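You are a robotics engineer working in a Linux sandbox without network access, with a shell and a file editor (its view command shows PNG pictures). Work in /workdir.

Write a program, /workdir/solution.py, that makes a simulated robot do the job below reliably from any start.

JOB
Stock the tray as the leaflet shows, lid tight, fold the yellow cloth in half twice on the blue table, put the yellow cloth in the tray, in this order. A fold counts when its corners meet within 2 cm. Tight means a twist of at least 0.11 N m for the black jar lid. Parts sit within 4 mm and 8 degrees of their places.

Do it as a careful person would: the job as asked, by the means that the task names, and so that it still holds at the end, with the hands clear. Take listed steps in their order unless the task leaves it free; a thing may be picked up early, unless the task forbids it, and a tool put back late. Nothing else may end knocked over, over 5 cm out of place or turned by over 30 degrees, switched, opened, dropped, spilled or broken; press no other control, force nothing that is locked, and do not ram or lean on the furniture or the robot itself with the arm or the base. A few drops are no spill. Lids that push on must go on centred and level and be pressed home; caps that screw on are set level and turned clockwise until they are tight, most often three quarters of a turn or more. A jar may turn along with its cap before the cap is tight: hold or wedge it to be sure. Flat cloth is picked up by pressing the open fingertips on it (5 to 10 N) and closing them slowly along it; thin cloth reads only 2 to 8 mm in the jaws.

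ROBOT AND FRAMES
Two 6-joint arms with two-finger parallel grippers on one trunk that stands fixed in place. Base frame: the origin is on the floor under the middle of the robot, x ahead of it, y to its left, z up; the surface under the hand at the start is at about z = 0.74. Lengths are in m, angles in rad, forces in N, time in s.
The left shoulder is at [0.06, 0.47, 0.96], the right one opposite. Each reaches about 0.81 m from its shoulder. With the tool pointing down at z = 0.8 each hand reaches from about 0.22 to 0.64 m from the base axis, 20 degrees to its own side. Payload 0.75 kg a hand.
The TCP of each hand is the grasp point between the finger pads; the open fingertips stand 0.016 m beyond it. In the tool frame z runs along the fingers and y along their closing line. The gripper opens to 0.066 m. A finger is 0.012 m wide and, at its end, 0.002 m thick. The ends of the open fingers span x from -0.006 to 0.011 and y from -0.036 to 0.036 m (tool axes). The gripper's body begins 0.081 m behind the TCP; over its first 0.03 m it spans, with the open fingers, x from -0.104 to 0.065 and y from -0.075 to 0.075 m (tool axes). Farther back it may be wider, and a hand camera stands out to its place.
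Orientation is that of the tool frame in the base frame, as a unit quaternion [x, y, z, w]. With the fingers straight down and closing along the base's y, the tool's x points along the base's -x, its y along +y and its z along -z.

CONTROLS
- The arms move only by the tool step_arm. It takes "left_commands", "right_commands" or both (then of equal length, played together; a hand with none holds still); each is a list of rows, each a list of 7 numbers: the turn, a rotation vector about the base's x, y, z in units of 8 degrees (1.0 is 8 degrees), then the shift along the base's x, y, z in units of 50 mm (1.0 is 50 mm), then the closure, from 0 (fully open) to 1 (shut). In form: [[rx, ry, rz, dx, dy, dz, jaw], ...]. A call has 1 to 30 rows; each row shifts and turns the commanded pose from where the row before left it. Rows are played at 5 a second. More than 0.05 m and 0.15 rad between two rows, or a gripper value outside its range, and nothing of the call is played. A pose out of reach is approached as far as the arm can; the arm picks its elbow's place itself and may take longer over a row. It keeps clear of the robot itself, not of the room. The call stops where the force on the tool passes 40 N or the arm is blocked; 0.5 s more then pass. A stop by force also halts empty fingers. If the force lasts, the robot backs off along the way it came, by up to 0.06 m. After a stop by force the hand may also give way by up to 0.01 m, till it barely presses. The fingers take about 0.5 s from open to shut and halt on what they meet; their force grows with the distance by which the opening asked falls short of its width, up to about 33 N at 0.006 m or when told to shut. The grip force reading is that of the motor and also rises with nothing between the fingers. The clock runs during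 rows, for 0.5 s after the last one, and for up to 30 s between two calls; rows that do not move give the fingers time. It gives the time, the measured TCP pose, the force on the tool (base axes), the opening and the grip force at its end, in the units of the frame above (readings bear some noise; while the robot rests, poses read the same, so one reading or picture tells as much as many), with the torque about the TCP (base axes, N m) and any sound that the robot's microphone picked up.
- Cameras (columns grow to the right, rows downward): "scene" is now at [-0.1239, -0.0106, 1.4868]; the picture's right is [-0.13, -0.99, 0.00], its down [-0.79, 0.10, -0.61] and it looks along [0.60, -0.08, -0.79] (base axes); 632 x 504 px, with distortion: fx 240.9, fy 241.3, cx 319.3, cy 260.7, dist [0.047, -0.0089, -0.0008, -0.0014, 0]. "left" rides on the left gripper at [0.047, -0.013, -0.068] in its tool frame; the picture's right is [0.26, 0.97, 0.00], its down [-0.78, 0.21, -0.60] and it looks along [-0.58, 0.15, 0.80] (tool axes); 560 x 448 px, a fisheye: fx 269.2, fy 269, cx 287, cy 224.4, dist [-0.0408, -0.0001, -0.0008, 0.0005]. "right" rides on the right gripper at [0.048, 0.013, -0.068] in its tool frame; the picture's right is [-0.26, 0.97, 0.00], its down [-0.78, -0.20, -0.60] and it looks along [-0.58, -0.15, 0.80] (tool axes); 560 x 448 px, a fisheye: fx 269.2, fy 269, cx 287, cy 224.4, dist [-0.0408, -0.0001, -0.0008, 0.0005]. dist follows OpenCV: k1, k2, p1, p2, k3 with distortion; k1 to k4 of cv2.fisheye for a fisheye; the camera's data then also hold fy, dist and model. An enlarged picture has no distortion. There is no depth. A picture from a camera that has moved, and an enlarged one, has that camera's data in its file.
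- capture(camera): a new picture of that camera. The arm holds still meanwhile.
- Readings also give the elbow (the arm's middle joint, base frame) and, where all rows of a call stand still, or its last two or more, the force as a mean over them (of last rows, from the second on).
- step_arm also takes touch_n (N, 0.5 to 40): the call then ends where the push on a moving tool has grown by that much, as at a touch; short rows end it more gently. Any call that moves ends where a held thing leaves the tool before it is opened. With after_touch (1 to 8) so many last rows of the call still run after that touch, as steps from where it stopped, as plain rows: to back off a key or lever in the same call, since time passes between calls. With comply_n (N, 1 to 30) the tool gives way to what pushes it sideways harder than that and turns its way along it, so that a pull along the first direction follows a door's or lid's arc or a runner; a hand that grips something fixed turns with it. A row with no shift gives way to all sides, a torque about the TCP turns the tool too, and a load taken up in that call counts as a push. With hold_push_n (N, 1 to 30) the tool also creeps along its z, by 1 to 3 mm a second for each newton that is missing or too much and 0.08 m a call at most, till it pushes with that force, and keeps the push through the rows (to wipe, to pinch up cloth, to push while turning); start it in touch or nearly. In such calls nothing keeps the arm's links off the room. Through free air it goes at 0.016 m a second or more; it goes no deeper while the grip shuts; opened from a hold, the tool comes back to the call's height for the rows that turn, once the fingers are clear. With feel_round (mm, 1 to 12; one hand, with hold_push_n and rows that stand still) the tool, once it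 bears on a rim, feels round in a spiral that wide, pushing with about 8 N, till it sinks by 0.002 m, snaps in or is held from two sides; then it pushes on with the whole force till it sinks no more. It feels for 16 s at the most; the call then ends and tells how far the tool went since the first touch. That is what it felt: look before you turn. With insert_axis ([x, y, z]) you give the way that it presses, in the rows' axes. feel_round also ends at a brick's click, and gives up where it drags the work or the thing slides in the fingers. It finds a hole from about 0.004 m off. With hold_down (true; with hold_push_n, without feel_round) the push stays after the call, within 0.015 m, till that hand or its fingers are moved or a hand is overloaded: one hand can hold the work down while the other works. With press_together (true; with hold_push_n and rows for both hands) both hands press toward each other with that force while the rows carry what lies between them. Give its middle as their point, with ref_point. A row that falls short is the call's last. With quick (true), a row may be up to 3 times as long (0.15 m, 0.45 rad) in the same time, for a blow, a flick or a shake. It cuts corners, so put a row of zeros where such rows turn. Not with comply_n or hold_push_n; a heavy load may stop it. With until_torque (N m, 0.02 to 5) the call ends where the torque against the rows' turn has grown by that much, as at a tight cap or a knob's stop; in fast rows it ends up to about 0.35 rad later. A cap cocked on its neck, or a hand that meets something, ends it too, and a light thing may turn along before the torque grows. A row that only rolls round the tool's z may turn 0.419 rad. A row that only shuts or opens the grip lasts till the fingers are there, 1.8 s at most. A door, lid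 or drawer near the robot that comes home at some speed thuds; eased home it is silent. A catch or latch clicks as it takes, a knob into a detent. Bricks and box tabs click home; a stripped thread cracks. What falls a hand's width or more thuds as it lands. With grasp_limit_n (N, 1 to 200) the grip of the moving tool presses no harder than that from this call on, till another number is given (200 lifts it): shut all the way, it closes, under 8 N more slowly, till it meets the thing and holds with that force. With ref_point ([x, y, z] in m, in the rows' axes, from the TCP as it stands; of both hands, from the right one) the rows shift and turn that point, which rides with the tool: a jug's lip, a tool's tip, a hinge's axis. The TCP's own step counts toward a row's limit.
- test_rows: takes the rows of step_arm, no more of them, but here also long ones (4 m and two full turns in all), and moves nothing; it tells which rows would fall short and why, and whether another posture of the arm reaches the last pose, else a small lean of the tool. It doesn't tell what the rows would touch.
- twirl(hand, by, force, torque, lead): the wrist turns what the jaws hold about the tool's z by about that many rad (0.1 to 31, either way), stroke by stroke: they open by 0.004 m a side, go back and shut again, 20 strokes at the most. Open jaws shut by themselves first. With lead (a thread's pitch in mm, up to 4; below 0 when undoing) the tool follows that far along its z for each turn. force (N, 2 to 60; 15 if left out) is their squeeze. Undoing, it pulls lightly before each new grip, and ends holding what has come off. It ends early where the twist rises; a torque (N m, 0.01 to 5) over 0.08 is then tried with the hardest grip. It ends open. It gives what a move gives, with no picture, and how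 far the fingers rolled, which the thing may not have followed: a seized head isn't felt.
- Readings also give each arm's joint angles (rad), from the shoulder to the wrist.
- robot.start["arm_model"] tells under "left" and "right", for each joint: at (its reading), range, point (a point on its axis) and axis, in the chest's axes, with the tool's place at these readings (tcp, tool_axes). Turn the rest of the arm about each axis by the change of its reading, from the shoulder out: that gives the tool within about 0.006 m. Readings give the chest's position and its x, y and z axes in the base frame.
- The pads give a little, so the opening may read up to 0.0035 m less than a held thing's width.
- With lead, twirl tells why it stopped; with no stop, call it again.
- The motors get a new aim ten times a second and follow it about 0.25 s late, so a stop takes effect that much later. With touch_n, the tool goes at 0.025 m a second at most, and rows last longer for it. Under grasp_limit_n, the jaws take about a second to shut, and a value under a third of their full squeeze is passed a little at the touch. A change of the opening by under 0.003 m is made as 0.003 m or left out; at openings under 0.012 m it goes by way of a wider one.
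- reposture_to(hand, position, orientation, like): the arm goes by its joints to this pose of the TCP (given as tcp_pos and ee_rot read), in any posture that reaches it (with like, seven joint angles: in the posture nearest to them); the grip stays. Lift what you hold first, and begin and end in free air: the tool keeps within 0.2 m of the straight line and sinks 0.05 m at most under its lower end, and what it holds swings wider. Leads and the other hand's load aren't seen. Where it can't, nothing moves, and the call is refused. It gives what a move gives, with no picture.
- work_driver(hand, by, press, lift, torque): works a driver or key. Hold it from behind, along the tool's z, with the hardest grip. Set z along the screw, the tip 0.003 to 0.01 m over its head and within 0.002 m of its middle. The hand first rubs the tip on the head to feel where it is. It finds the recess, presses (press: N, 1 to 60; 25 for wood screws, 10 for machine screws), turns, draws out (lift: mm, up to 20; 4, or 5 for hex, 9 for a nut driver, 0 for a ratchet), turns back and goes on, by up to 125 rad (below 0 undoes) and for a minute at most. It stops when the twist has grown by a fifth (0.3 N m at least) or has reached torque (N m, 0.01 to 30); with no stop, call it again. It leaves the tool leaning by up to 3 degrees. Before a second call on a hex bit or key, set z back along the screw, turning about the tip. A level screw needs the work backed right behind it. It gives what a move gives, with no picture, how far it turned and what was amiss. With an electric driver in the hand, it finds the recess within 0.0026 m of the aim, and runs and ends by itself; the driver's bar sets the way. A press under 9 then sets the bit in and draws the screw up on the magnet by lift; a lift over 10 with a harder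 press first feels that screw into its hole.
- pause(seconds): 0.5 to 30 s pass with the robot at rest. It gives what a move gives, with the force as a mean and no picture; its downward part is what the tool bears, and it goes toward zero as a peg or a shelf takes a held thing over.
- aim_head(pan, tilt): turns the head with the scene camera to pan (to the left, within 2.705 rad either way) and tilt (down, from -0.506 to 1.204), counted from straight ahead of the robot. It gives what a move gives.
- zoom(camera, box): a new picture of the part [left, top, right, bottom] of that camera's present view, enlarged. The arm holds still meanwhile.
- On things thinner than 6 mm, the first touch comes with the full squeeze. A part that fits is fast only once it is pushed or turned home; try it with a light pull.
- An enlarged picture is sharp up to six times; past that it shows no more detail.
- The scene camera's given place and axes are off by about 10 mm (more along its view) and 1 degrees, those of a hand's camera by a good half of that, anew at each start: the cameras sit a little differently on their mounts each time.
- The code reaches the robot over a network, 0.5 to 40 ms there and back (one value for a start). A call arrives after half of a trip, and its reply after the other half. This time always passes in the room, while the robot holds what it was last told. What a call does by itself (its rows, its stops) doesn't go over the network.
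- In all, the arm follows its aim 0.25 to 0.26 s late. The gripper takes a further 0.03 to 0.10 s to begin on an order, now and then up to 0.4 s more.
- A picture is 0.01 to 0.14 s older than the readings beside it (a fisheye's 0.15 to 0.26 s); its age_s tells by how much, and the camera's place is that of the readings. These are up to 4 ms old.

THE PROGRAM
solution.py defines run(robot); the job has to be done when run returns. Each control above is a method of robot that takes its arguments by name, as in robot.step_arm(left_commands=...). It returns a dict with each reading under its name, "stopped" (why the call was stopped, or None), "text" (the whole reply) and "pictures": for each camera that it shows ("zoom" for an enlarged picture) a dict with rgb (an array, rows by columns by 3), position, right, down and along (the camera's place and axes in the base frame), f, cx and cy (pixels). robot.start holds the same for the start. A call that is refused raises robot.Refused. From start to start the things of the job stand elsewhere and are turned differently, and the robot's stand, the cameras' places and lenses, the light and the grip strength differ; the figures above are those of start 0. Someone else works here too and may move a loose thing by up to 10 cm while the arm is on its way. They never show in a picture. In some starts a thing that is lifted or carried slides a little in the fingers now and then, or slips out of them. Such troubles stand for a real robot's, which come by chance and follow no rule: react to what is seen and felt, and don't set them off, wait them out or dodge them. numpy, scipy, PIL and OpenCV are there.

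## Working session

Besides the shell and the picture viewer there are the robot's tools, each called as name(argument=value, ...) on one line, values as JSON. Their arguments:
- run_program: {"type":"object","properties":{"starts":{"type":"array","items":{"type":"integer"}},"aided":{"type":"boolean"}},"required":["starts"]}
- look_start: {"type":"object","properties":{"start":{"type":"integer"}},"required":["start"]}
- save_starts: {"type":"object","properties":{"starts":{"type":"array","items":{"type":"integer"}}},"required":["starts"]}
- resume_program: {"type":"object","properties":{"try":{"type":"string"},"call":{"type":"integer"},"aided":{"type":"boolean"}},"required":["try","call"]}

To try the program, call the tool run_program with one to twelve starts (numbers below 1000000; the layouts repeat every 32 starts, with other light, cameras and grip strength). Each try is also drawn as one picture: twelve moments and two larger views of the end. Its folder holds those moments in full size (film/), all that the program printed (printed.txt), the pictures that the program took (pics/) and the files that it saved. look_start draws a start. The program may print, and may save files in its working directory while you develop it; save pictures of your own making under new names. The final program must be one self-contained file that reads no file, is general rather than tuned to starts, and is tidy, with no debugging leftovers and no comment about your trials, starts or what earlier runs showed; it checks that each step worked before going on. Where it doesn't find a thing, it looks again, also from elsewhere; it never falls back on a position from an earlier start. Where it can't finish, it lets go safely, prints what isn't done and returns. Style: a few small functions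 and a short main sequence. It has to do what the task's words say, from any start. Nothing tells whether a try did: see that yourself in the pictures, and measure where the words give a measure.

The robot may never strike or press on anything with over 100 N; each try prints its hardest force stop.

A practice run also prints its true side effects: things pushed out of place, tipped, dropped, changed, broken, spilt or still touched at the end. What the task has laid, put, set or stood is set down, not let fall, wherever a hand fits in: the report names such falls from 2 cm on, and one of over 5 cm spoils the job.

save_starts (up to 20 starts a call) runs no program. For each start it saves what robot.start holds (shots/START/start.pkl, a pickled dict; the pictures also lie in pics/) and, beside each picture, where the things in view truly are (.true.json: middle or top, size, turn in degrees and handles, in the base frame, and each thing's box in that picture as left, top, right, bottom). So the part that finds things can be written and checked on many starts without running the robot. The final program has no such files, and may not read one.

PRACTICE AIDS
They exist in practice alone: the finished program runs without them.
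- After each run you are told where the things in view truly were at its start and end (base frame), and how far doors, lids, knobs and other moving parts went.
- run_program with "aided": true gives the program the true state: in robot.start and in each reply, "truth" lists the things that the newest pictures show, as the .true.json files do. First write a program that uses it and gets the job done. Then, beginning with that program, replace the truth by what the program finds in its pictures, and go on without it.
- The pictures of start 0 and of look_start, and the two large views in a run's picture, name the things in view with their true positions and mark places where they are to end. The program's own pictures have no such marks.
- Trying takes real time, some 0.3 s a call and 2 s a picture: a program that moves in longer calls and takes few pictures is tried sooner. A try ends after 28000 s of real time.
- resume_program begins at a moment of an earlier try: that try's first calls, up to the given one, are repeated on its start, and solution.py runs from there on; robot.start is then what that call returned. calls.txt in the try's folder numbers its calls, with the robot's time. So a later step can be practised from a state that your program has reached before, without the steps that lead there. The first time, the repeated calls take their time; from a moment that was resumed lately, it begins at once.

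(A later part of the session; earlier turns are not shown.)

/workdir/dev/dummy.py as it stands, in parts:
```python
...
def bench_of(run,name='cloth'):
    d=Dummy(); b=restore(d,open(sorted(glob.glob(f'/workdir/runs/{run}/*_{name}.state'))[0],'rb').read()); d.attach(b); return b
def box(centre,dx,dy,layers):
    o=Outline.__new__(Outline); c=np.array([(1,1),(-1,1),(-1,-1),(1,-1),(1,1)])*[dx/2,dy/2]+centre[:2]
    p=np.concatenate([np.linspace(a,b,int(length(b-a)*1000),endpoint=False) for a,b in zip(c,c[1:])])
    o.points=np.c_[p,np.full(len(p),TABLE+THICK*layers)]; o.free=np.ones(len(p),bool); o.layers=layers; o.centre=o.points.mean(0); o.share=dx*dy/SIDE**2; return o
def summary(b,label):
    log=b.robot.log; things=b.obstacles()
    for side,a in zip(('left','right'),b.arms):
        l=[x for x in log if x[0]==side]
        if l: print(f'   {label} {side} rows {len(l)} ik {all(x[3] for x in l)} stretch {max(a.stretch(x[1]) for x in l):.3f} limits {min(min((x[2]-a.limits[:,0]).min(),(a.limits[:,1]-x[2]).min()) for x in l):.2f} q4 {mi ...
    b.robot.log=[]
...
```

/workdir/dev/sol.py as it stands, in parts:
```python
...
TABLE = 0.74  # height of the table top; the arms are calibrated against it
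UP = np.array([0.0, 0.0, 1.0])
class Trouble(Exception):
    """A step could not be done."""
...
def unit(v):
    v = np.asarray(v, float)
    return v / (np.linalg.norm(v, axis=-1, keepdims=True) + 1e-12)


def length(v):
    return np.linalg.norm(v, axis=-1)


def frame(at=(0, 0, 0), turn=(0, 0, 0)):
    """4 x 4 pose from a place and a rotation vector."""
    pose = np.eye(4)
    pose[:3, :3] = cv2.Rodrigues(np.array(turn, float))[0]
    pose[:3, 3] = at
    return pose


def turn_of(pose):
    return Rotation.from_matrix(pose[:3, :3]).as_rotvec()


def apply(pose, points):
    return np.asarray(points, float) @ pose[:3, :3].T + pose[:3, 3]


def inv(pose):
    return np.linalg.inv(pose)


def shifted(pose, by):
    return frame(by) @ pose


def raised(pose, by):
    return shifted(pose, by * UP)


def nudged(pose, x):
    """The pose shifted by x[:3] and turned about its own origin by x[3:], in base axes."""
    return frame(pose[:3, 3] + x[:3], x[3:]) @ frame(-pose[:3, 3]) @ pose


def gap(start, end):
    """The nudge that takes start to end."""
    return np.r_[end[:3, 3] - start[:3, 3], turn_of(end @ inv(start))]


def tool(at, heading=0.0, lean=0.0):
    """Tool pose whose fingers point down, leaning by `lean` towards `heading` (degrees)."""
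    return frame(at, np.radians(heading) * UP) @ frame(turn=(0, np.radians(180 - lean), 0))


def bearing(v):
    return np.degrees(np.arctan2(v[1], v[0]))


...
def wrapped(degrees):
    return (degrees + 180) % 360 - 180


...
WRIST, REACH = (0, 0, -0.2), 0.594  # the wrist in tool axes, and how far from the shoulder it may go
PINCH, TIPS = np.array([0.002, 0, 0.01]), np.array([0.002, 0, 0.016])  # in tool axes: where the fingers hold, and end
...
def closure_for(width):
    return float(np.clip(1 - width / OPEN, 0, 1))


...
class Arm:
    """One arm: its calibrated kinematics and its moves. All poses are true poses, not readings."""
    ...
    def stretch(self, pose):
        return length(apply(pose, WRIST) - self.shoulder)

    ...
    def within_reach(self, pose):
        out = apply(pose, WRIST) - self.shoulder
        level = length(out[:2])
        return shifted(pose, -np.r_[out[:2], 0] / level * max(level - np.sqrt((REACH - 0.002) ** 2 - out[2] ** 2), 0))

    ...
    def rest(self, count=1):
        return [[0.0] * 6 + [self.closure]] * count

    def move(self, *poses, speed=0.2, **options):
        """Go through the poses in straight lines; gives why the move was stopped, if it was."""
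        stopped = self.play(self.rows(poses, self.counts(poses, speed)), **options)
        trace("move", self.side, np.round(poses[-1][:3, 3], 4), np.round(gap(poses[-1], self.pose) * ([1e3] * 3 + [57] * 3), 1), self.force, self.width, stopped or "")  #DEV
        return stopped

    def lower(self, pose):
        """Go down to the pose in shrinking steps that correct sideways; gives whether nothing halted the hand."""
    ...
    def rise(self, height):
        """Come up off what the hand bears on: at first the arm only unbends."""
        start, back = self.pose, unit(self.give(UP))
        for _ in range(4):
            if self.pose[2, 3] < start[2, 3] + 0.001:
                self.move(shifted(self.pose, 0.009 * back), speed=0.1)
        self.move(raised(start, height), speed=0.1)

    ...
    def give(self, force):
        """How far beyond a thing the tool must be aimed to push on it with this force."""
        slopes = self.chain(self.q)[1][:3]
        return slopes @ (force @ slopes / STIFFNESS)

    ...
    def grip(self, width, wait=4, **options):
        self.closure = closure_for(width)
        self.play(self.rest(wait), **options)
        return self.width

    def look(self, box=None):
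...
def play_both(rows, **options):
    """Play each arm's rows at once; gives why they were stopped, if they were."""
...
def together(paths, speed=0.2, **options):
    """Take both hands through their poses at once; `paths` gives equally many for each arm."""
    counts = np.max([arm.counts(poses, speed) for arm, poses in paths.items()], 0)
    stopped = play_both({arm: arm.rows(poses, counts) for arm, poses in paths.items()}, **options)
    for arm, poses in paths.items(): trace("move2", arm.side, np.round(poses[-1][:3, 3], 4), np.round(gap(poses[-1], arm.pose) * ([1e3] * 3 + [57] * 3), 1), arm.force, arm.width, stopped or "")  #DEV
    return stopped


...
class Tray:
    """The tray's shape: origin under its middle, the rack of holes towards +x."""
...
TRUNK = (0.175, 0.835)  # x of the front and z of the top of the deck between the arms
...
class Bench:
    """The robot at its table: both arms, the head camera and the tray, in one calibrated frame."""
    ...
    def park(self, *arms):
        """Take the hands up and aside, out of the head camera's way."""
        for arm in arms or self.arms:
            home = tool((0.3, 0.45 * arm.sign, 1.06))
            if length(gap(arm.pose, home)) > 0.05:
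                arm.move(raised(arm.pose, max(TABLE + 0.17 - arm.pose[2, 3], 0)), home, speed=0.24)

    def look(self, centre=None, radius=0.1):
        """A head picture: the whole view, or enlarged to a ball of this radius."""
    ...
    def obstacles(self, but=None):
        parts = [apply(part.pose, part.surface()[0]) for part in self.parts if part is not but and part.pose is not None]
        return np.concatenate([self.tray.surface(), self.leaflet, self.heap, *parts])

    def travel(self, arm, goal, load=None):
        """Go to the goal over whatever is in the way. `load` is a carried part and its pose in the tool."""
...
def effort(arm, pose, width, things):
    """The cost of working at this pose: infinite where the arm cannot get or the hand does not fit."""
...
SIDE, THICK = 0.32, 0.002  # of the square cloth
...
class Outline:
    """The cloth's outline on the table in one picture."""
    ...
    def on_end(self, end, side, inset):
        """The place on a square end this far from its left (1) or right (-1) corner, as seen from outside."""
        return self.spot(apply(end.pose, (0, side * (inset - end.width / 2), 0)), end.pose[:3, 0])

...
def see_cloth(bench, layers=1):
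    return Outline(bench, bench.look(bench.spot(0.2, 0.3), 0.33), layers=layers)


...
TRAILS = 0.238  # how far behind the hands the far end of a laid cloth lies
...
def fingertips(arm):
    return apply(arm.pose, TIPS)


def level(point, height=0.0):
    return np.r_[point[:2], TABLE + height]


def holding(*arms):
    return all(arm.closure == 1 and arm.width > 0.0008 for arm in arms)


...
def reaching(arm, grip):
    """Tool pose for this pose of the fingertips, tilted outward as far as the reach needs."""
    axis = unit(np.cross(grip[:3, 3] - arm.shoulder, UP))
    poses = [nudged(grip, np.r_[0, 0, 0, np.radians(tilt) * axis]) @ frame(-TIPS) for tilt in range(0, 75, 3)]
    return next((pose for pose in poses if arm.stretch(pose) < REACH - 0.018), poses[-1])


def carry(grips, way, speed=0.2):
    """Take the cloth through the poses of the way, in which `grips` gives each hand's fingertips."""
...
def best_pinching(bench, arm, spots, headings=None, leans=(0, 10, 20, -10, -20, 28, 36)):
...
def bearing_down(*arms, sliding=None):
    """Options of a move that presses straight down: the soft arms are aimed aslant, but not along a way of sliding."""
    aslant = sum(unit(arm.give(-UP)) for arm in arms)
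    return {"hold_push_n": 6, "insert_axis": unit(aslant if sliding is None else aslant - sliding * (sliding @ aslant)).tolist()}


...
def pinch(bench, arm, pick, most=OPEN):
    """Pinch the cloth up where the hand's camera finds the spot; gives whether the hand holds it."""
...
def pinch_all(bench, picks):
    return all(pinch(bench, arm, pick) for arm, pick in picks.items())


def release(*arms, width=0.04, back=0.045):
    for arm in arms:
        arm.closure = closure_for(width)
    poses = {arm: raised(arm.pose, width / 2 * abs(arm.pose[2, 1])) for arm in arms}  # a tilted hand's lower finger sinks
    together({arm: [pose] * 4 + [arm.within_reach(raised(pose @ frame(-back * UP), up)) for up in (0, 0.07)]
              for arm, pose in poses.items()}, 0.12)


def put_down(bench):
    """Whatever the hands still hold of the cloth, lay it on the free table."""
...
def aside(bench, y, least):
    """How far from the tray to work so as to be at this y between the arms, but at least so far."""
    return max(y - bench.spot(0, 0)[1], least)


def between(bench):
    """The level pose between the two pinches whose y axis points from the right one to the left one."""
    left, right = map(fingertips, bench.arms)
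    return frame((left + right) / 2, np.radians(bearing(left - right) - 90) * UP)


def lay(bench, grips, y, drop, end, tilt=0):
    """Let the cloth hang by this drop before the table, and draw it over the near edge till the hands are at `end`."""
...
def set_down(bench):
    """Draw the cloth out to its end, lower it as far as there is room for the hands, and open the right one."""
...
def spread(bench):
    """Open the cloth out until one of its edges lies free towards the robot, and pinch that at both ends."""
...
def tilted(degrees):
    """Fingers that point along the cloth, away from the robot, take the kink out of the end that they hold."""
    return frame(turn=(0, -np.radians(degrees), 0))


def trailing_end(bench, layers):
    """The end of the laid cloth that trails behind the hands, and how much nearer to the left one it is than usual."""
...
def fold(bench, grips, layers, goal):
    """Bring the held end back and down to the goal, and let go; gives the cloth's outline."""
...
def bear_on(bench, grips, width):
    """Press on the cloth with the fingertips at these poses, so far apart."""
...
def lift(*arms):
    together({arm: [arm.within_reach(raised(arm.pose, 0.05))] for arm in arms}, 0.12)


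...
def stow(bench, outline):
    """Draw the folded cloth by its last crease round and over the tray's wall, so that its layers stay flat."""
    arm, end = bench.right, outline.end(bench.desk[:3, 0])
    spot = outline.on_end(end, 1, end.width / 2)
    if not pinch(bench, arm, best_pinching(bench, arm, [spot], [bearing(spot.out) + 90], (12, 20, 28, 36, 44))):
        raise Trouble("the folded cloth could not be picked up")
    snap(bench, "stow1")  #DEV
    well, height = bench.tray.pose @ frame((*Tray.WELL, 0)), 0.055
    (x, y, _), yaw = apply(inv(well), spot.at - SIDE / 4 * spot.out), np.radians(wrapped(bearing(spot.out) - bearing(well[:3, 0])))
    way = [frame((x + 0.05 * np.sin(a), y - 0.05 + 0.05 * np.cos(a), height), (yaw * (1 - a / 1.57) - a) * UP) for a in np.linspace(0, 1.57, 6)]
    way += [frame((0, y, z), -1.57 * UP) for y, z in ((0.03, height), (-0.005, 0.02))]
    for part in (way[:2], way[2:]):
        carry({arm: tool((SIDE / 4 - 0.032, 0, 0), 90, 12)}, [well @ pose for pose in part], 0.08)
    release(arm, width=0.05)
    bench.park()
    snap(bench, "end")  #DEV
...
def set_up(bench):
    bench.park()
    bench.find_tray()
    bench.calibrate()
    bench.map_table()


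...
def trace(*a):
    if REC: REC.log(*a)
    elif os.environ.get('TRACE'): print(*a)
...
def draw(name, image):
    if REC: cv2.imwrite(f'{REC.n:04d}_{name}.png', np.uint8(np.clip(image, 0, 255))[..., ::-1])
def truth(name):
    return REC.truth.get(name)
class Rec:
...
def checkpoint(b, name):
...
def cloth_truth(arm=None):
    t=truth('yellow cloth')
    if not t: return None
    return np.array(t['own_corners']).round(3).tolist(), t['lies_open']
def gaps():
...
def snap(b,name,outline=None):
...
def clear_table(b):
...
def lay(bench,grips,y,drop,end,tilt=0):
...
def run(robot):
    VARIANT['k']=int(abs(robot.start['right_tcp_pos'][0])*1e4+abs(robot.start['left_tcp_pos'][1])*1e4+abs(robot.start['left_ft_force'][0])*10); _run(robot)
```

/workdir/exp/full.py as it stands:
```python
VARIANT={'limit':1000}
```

```bash
cd /workdir; cp -r src /tmp/src_043; cat > exp/h1.py <<'E'
VARIANT={'limit':470}
HEM=0.017
def free_edge(bench, outline):
    end = outline.end(-bench.desk[:3, 0], 0.06)
    trace("step", round(outline.share, 2), "end", round(end.width, 3), round(end.flaw, 3), round(bearing(end.pose[:3, 0])))
    if outline.share > 0.6 and abs(end.width - SIDE) < 0.028 and end.flaw < 0.02:
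        picks = {arm: best_pinching(bench, arm, [outline.on_end(end, arm.sign, HEM)], [bearing(end.pose[:3, 0]) + 90 * arm.sign]) for arm in bench.arms}
        return picks if all(pick.cost < np.inf for pick in picks.values()) else None
def edge_grips(bench):
    span = min(length(fingertips(bench.left) - fingertips(bench.right)) + 0.004, SIDE - 2 * HEM)
    return {arm: tool((0, arm.sign * span / 2, 0), -90 * arm.sign) for arm in bench.arms}
def flip1(bench):
    grips=edge_grips(bench)
    lay(bench, grips, aside(bench, 0.06, 0.2), 0.3, max(TRUNK[0] + 0.16 - bench.desk[0, 3], 0.025) + TRAILS, 45)
    goal = trailing_end(bench, 1)[0].pose @ frame((-0.011, 0, 0), np.pi * UP)
    outline = fold(bench, {arm: tilted(45) @ grip for arm, grip in grips.items()}, 1, goal)
    snap(bench, "fold1", outline)
    return outline
def lay_flat(bench):
    grips=edge_grips(bench)
    lay(bench, grips, aside(bench, 0.06, 0.2), 0.3, 0.265)
    set_down(bench); release(bench.left); bench.park()
    return see_cloth(bench)
def state(bench,name):
    trace('state',name,np.round(truth('yellow cloth')['own_corners'],4).tolist(),[(a.side,fingertips(a).round(4).tolist(),a.width,round(57.3*a.pose[2,1],2)) for a in bench.arms])
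def middles(bench,outline,sides):
    near,far=(outline.end(way*bench.desk[:3,0],0.12) for way in (-1,1))
    corners={s:np.array([apply(near.pose,(0,-s*near.width/2,0)),apply(far.pose,(0,s*far.width/2,0))]) for s in (1,-1)}
    along=unit(sum(corners[s][1]-corners[s][0] for s in sides)); centre=np.mean([corners[s].mean(0) for s in sides],0)
    trace('ends',outline.layers,[corners[s].round(4).tolist() for s in (1,-1)],round(near.flaw,3),round(far.flaw,3))
    if max(near.flaw,far.flaw)>0.035 or min(length(c[1]-c[0]) for c in corners.values())<0.27: raise Trouble('not flat')
    return {s:c.mean(0)-along*((c.mean(0)-centre)@along) for s,c in corners.items()},along
def hang_fold(bench,outline,layers):
    outline=Outline(bench,bench.look(outline.centre,0.21 if layers==1 else 0.19),outline.centre,0.3,layers); state(bench,'flat%d'%layers); draw('snap',outline.view.rgb)
    mids,along=middles(bench,outline,(1,-1) if layers==1 else (1,)); across=np.cross(UP,along)
    span=0.03+0.005*layers; things=bench.obstacles(); poses={}; leans={}
    for arm,inset in zip(bench.arms,(0.022,0.016) if layers==2 else (0.02,0.02)):
        at=level(mids[arm.sign]-arm.sign*inset*across,THICK*layers)
        for lean in (-8,-18,-26,-34)[layers-1:]:
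            pose=nudged(tool(at,bearing(along)+90*arm.sign,lean),np.r_[0,0,0,0.008*across])@frame(-TIPS-(np.clip(lean/800,-0.006,0.007),0,0))
            if effort(arm,pose,span,things)<np.inf and arm.stretch(pose)<REACH-0.012: break
        else: raise Trouble('no reach '+arm.side)
        poses[arm],leans[arm]=pose,lean; trace('ridge',arm.side,at.round(4).tolist(),lean,round(bearing(along),1))
    for arm,pose in poses.items():
        arm.closure=closure_for(span); bench.travel(arm,arm.within_reach(raised(pose,0.1))); arm.look(); trace('hover',arm.side)
    for arm,pose in poses.items():
        arm.move(raised(pose,0.03)); arm.lower(raised(pose,0.002))
    options=dict(bearing_down(*poses),hold_push_n=8)
    play_both({arm:arm.rest(5) for arm in poses},**options)
    for arm in poses: arm.drive[1]=1; arm.closure=1.0; trace('bear',arm.side,np.round(gap(poses[arm],arm.pose)*([1e3]*3+[57]*3),1),arm.force)
    bench.look(outline.centre,0.21); state(bench,'down')
    rows=[[0.0]*6+[closure_for(w)] for w in np.linspace(span,0,10)]+[[0.0]*6+[1.0]]*3
    for _ in range(2):
        stopped=play_both({arm:rows for arm in poses},**options); trace('closed',[(a.width,a.force) for a in poses],stopped)
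        if max(a.width for a in poses)<0.012: break
        rows=rows[-6:]
    bench.look(outline.centre,0.21); state(bench,'closed')
    play_both({a:a.rows([shifted(a.pose,0.012*unit(a.give(UP)))],[2]) for a in poses})
    together({arm:[raised(pose,0.05)] for arm,pose in poses.items()},0.1)
    for arm in poses: arm.look(); trace('risen',arm.side)
    draw('snap',bench.look(outline.centre,0.21).rgb); state(bench,'risen')
    if not holding(*poses): raise Trouble('no ridge')
    apart=(fingertips(bench.left)-fingertips(bench.right))@across
    grips={arm:tool((0,arm.sign*apart/2,0),90*arm.sign,leans[arm]) for arm in poses}
    y=apply(inv(bench.desk),bench.spot(0,aside(bench,0.06,0.2) if layers==1 else aside(bench,0.0,0.125)))[1]
    at=lambda *path:[bench.desk@frame((x,y,z)) for x,z in path]
    for again in range(layers):
        carry(grips,[frame(level(between(bench)[:3,3],0.17),turn_of(between(bench)))]+at((0.07,0.2),(-0.03,0.19)),0.15)
        draw('snap',bench.look(apply(bench.desk,(0,y,0.1)),0.2).rgb); state(bench,'hang')
        carry(grips,at((-0.03,0.075),(0.04,0.06),(0.16,0.055)),0.12)
        bench.look(apply(bench.desk,(0.06,y,0)),0.17); state(bench,'drawn')
    carry(grips,at((0.19,0.04),(0.205,0.018+0.003*layers)),0.1)
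    draw('snap',bench.look(apply(bench.desk,(0.1,y,0)),0.17).rgb); state(bench,'low')
    release(*grips,width=0.035,back=0.03); bench.park()
    outline=see_cloth(bench,2*layers); snap(bench,'fold%d'%layers,outline)
    return outline
def turn_strip(bench, outline):
    start = outline.end(-bench.desk[:3, 0], 0.1).pose @ frame((-SIDE / 4, 0, 0), np.pi * UP)
    goal = frame(bench.spot(0.185, aside(bench, 0.0, 0.125), start[2, 3] - TABLE), turn_of(bench.desk) - np.pi / 2 * UP)
    grips = {bench.left: tool((-0.04, 0.11, 0), 90), bench.right: tool((0, -0.12, 0), 170)}
    bear_on(bench, {arm: start @ grip for arm, grip in grips.items()}, 0)
    way = [nudged(start, gap(start, goal) * [min(1.4 * part, 1), part ** 2, 1, 1, 1, part]) for part in np.linspace(0, 1, 7)[1:]]
    spots = {arm: shifted(grip, apply(inv(start), fingertips(arm)) - grip[:3, 3]) for arm, grip in grips.items()}
    together({arm: [reaching(arm, pose @ grip) for pose in way] for arm, grip in spots.items()}, 0.11, **bearing_down(*grips, sliding=np.eye(3)[0]))
    lift(*grips)
    bench.park()
    outline = see_cloth(bench, 2)
    snap(bench, "turned", outline)
    return outline
def stow(bench, outline):
    arm, end = bench.right, outline.end(bench.desk[:3, 0])
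    spot = outline.on_end(end, 1, end.width / 2)
    if not pinch(bench, arm, best_pinching(bench, arm, [spot], [bearing(spot.out) + 90], (12, 20, 28, 36, 44))):
        raise Trouble("the folded cloth could not be picked up")
    snap(bench, "stow1")
    well, height = bench.tray.pose @ frame((*Tray.WELL, 0)), 0.09 if VARIANT['high'] else 0.055
    (x, y, _), yaw = apply(inv(well), spot.at - SIDE / 4 * spot.out), np.radians(wrapped(bearing(spot.out) - bearing(well[:3, 0])))
    way = [frame((x + 0.05 * np.sin(a), y - 0.05 + 0.05 * np.cos(a), 0.04 + (height-0.04)*min(a/1.2+0.3,1)), (yaw * (1 - a / 1.57) - a) * UP) for a in np.linspace(0, 1.57, 6)]
    way += [frame((0, y, z), -1.57 * UP) for y, z in ((0.045 if VARIANT['high'] else 0.03, height), (-0.005, 0.02))]
    for part in (way[:2], way[2:]):
        carry({arm: tool((SIDE / 4 - 0.032, 0, 0), 90, 12)}, [well @ pose for pose in part], 0.08)
    release(arm, width=0.05)
    bench.park()
    snap(bench, "end")
def run(robot):
    k=int(abs(robot.start['right_tcp_pos'][0])*1e4+abs(robot.start['left_tcp_pos'][1])*1e4+abs(robot.start['left_ft_force'][0])*10)
    VARIANT.update(hang1=k%2,high=k//2%3>0)
    robot=Rec(robot); b=Bench(robot); set_up(b); clear_table(b); b.park(); checkpoint(b,'cloth'); trace('variant',VARIANT)
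    for attempt in range(3):
        try:
            spread(b); checkpoint(b,'edge')
            strip=hang_fold(b,lay_flat(b),1) if VARIANT['hang1'] else flip1(b)
            strip=turn_strip(b,strip); checkpoint(b,'turned')
            packet=hang_fold(b,strip,2); checkpoint(b,'fold2')
            return stow(b,packet)
        except Trouble as e:
            print(e); trace('trouble',e); snap(b,'trouble'); put_down(b)
        except robot.Refused as e: print(e); trace('refused',e); return
E
python3 build.py exp/h1.py && cat > dev/smoke_h.py <<'E'
from dummy import *
def fake_pinch(bench,arm,pick,most=1):
    if pick.cost==np.inf: print('   NO PICK',arm.side); return False
    bench.travel(arm,arm.within_reach(pick.pose@frame((0,0,-0.09)))); arm.move(pick.pose); arm.grip(0); arm.rise(0.008); return True
sol.pinch=fake_pinch; sol.snap=sol.state=sol.draw=lambda *a:None; sol.Arm.look=lambda *a:None; sol.cloth_truth=lambda *a:None; sol.VARIANT['high']=1
sol.trace=lambda *a: print('     ',*a) if a[0] in('ridge',) else None
for run in ('039_start67','039_start69','039_start87','039_start82','040_start118'):
    b=bench_of(run); b.heap=b.heap[:0]; print(run,b.desk[:3,3],b.spot(0,0)); b.look=lambda *a:type('V',(),{'rgb':0})
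    def mk(*a): o=box(*a); o.view=b.look(); return o
    Y1,Y2=aside(b,0.06,0.2),aside(b,0.0,0.125)
    sol.see_cloth=lambda bench,layers=1: mk(b.spot(0.185,Y1),SIDE,SIDE,1) if layers==1 else mk(b.spot(0.13,Y1),0.16,SIDE,2) if layers==2 else mk(b.spot(0.13,Y2),0.16,0.16,4)
    sol.Outline=lambda bench,view,near,r,layers: mk(b.spot(0.185,Y1),SIDE,SIDE,1) if layers==1 else mk(b.spot(0.185,Y2),SIDE,0.16,2)
    pinch_all(b,sol.free_edge(b,box(b.spot(0.22,0.22),SIDE,SIDE,1)))
    o=sol.lay_flat(b); summary(b,'flat'); o=sol.hang_fold(b,o,1); summary(b,'fold1')
    o=sol.turn_strip(b,o); summary(b,'turn')
    o=sol.hang_fold(b,o,2); summary(b,'fold2')
    sol.stow(b,o); summary(b,'stow')
E
python3 dev/smoke_h.py
```

```text
039_start67 [0.25 0.   0.74] [ 0.25   -0.1483  0.74  ]
   flat left rows 90 ik True stretch 0.583 limits 0.15 q4 0.62 clear 0.050 at [0.313 0.217 0.753]
   flat right rows 101 ik True stretch 0.583 limits 0.12 q4 0.86 clear 0.024 at [ 0.588 -0.078  0.777]
      ridge left [0.435, 0.2, 0.742] -8 0.0
      ridge right [0.435, -0.08, 0.742] -8 0.0
   fold1 left rows 103 ik True stretch 0.525 limits 0.54 q4 0.66 clear 0.046 at [0.22  0.2   0.823]
   fold1 right rows 105 ik True stretch 0.588 limits 0.08 q4 0.79 clear 0.043 at [ 0.22  -0.08   0.821]
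   turn left rows 76 ik True stretch 0.578 limits 0.17 q4 0.78 clear 0.049 at [0.532 0.086 0.775]
   turn right rows 83 ik True stretch 0.588 limits 0.08 q4 1.02 clear 0.053 at [ 0.339 -0.04   0.768]
      ridge left [0.435, 0.058, 0.744] -18 0.0
      ridge right [0.435, -0.064, 0.744] -18 0.0
   fold2 left rows 134 ik True stretch 0.575 limits 0.24 q4 0.60 clear 0.037 at [0.22  0.063 0.819]
   fold2 right rows 132 ik True stretch 0.571 limits 0.27 q4 0.59 clear 0.037 at [ 0.22  -0.063  0.819]
   stow left rows 2 ik True stretch 0.387 limits 0.55 q4 1.51 clear 0.253 at [0.293 0.454 1.042]
   stow right rows 106 ik True stretch 0.595 limits -0.04 q4 0.41 clear -0.001 at [ 0.403 -0.332  0.756]
039_start69 [0.25 0.   0.74] [ 0.25   -0.0465  0.74  ]
   flat left rows 90 ik True stretch 0.569 limits 0.24 q4 0.46 clear 0.049 at [0.311 0.319 0.755]
   flat right rows 98 ik True stretch 0.593 limits 0.01 q4 0.61 clear 0.018 at [0.562 0.01  0.805]
      ridge left [0.435, 0.2935, 0.742] -8 -0.0
      ridge right [0.435, 0.0135, 0.742] -18 -0.0
   fold1 left rows 103 ik True stretch 0.491 limits 0.52 q4 0.59 clear 0.047 at [0.22  0.293 0.825]
   fold1 right rows 114 ik True stretch 0.588 limits 0.09 q4 0.69 clear 0.036 at [0.455 0.01  0.777]
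   turn left rows 72 ik True stretch 0.576 limits 0.20 q4 0.62 clear 0.047 at [0.543 0.138 0.775]
   turn right rows 83 ik True stretch 0.589 limits 0.06 q4 1.02 clear 0.037 at [0.363 0.034 0.766]
      ridge left [0.435, 0.1365, 0.744] -18 0.0
      ridge right [0.435, 0.0145, 0.744] -18 0.0
   fold2 left rows 141 ik True stretch 0.533 limits 0.48 q4 0.49 clear 0.038 at [0.22  0.142 0.821]
   fold2 right rows 143 ik True stretch 0.583 limits 0.14 q4 0.70 clear 0.037 at [0.453 0.012 0.777]
   NO PICK rightTraceback (most recent call last):
  File "/workdir/dev/smoke_h.py", line 17, in <module>
    sol.stow(b,o); summary(b,'stow')
    ~~~~~~~~^^^^^
  File "/workdir/dev/sol.py", line 2012, in stow
    raise Trouble("the folded cloth could not be picked up")
sol.Trouble: the folded cloth could not be picked up
```

```bash
cd /workdir; sed -i 's/at((-0.03,0.075),(0.04,0.06),(0.16,0.055))/at((-0.03,0.075),(0.04,0.06),(0.15,0.055))/; s/at((0.19,0.04),(0.205,0.018+0.003\*layers))/at((0.172,0.04),(0.185,0.018+0.003*layers))/' exp/h1.py; sed -i 's/b.spot(0.13,Y/b.spot(0.115,Y/g' dev/smoke_h.py; python3 build.py exp/h1.py && python3 dev/smoke_h.py | grep -v "left rows\|ridge left"; python3 build.py exp/full.py; python3 dev/smoke.py | grep "stow right"; python3 build.py exp/h1.py
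```

```text
039_start67 [0.25 0.   0.74] [ 0.25   -0.1483  0.74  ]
   flat right rows 101 ik True stretch 0.583 limits 0.12 q4 0.86 clear 0.024 at [ 0.588 -0.078  0.777]
      ridge right [0.435, -0.08, 0.742] -8 0.0
   fold1 right rows 103 ik True stretch 0.588 limits 0.08 q4 0.79 clear 0.043 at [ 0.22  -0.08   0.821]
   turn right rows 83 ik True stretch 0.581 limits 0.17 q4 1.01 clear 0.053 at [ 0.334 -0.043  0.768]
      ridge right [0.435, -0.064, 0.744] -18 0.0
   fold2 right rows 130 ik True stretch 0.571 limits 0.27 q4 0.59 clear 0.037 at [ 0.22  -0.063  0.819]
   stow right rows 106 ik True stretch 0.595 limits -0.04 q4 0.41 clear -0.001 at [ 0.403 -0.332  0.756]
039_start69 [0.25 0.   0.74] [ 0.25   -0.0465  0.74  ]
   flat right rows 98 ik True stretch 0.593 limits 0.01 q4 0.61 clear 0.018 at [0.562 0.01  0.805]
      ridge right [0.435, 0.0135, 0.742] -18 -0.0
   fold1 right rows 114 ik True stretch 0.588 limits 0.09 q4 0.69 clear 0.037 at [0.219 0.012 0.818]
   turn right rows 84 ik True stretch 0.589 limits 0.06 q4 1.02 clear 0.033 at [0.338 0.036 0.763]
      ridge right [0.435, 0.0145, 0.744] -18 0.0
   fold2 right rows 139 ik True stretch 0.583 limits 0.14 q4 0.70 clear 0.037 at [0.219 0.015 0.818]
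   stow right rows 109 ik True stretch 0.584 limits 0.03 q4 0.54 clear -0.003 at [ 0.411 -0.227  0.754]
039_start87 [0.3  0.   0.74] [ 0.3    -0.1018  0.74  ]
   flat right rows 100 ik True stretch 0.593 limits -0.00 q4 0.50 clear 0.013 at [ 0.618 -0.045  0.795]
      ridge right [0.485, -0.0418, 0.742] -18 0.0
   fold1 right rows 112 ik True stretch 0.588 limits 0.07 q4 0.65 clear 0.041 at [ 0.485 -0.044  0.76 ]
   turn right rows 85 ik True stretch 0.589 limits 0.05 q4 1.13 clear 0.041 at [ 0.413 -0.024  0.763]
      ridge right [0.485, -0.0408, 0.744] -18 0.0
   fold2 right rows 139 ik True stretch 0.584 limits 0.13 q4 0.66 clear 0.043 at [ 0.485 -0.043  0.762]
   stow right rows 110 ik True stretch 0.591 limits 0.02 q4 0.54 clear -0.003 at [ 0.466 -0.283  0.752]
039_start82 [0.25 0.   0.74] [ 0.25  -0.195  0.74 ]
   flat right rows 101 ik True stretch 0.583 limits 0.11 q4 0.78 clear 0.037 at [ 0.588 -0.078  0.777]
      ridge right [0.435, -0.08, 0.742] -8 0.0
   fold1 right rows 105 ik True stretch 0.588 limits 0.07 q4 0.79 clear 0.043 at [ 0.22 -0.08  0.82]
   turn right rows 83 ik True stretch 0.581 limits 0.16 q4 1.01 clear 0.057 at [ 0.35  -0.052  0.779]
      ridge right [0.435, -0.064, 0.744] -18 0.0
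   fold2 right rows 129 ik True stretch 0.571 limits 0.26 q4 0.59 clear 0.029 at [ 0.435 -0.065  0.762]
   stow right rows 109 ik True stretch 0.595 limits -0.06 q4 0.38 clear -0.001 at [ 0.41  -0.379  0.756]
   stow right rows 104 ik True stretch 0.594 limits -0.01 q4 0.41 clear -0.001 at [ 0.402 -0.332  0.756]
   stow right rows 109 ik True stretch 0.590 limits 0.01 q4 0.56 clear 0.004 at [ 0.411 -0.227  0.767]Traceback (most recent call last):
  File "/workdir/dev/smoke_h.py", line 8, in <module>
    b=bench_of(run); b.heap=b.heap[:0]; print(run,b.desk[:3,3],b.spot(0,0)); b.look=lambda *a:type('V',(),{'rgb':0})
  File "/workdir/dev/dummy.py", line 23, in bench_of
    d=Dummy(); b=restore(d,open(sorted(glob.glob(f'/workdir/runs/{run}/*_{name}.state'))[0],'rb').read()); d.attach(b); return b
                                ~~~~~~~~~~~~~~~~~~~~~~~~~~~~~~~~~~~~~~~~~~~~~~~~~~~~~~~~^^^
IndexError: list index out of range
Traceback (most recent call last):
  File "/workdir/dev/smoke.py", line 18, in <module>
    stow(b,o); summary(b,'stow')
    ~~~~^^^^^
  File "/workdir/dev/sol.py", line 1750, in stow
    raise Trouble("the folded cloth could not be picked up")
sol.Trouble: the folded cloth could not be picked up
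```

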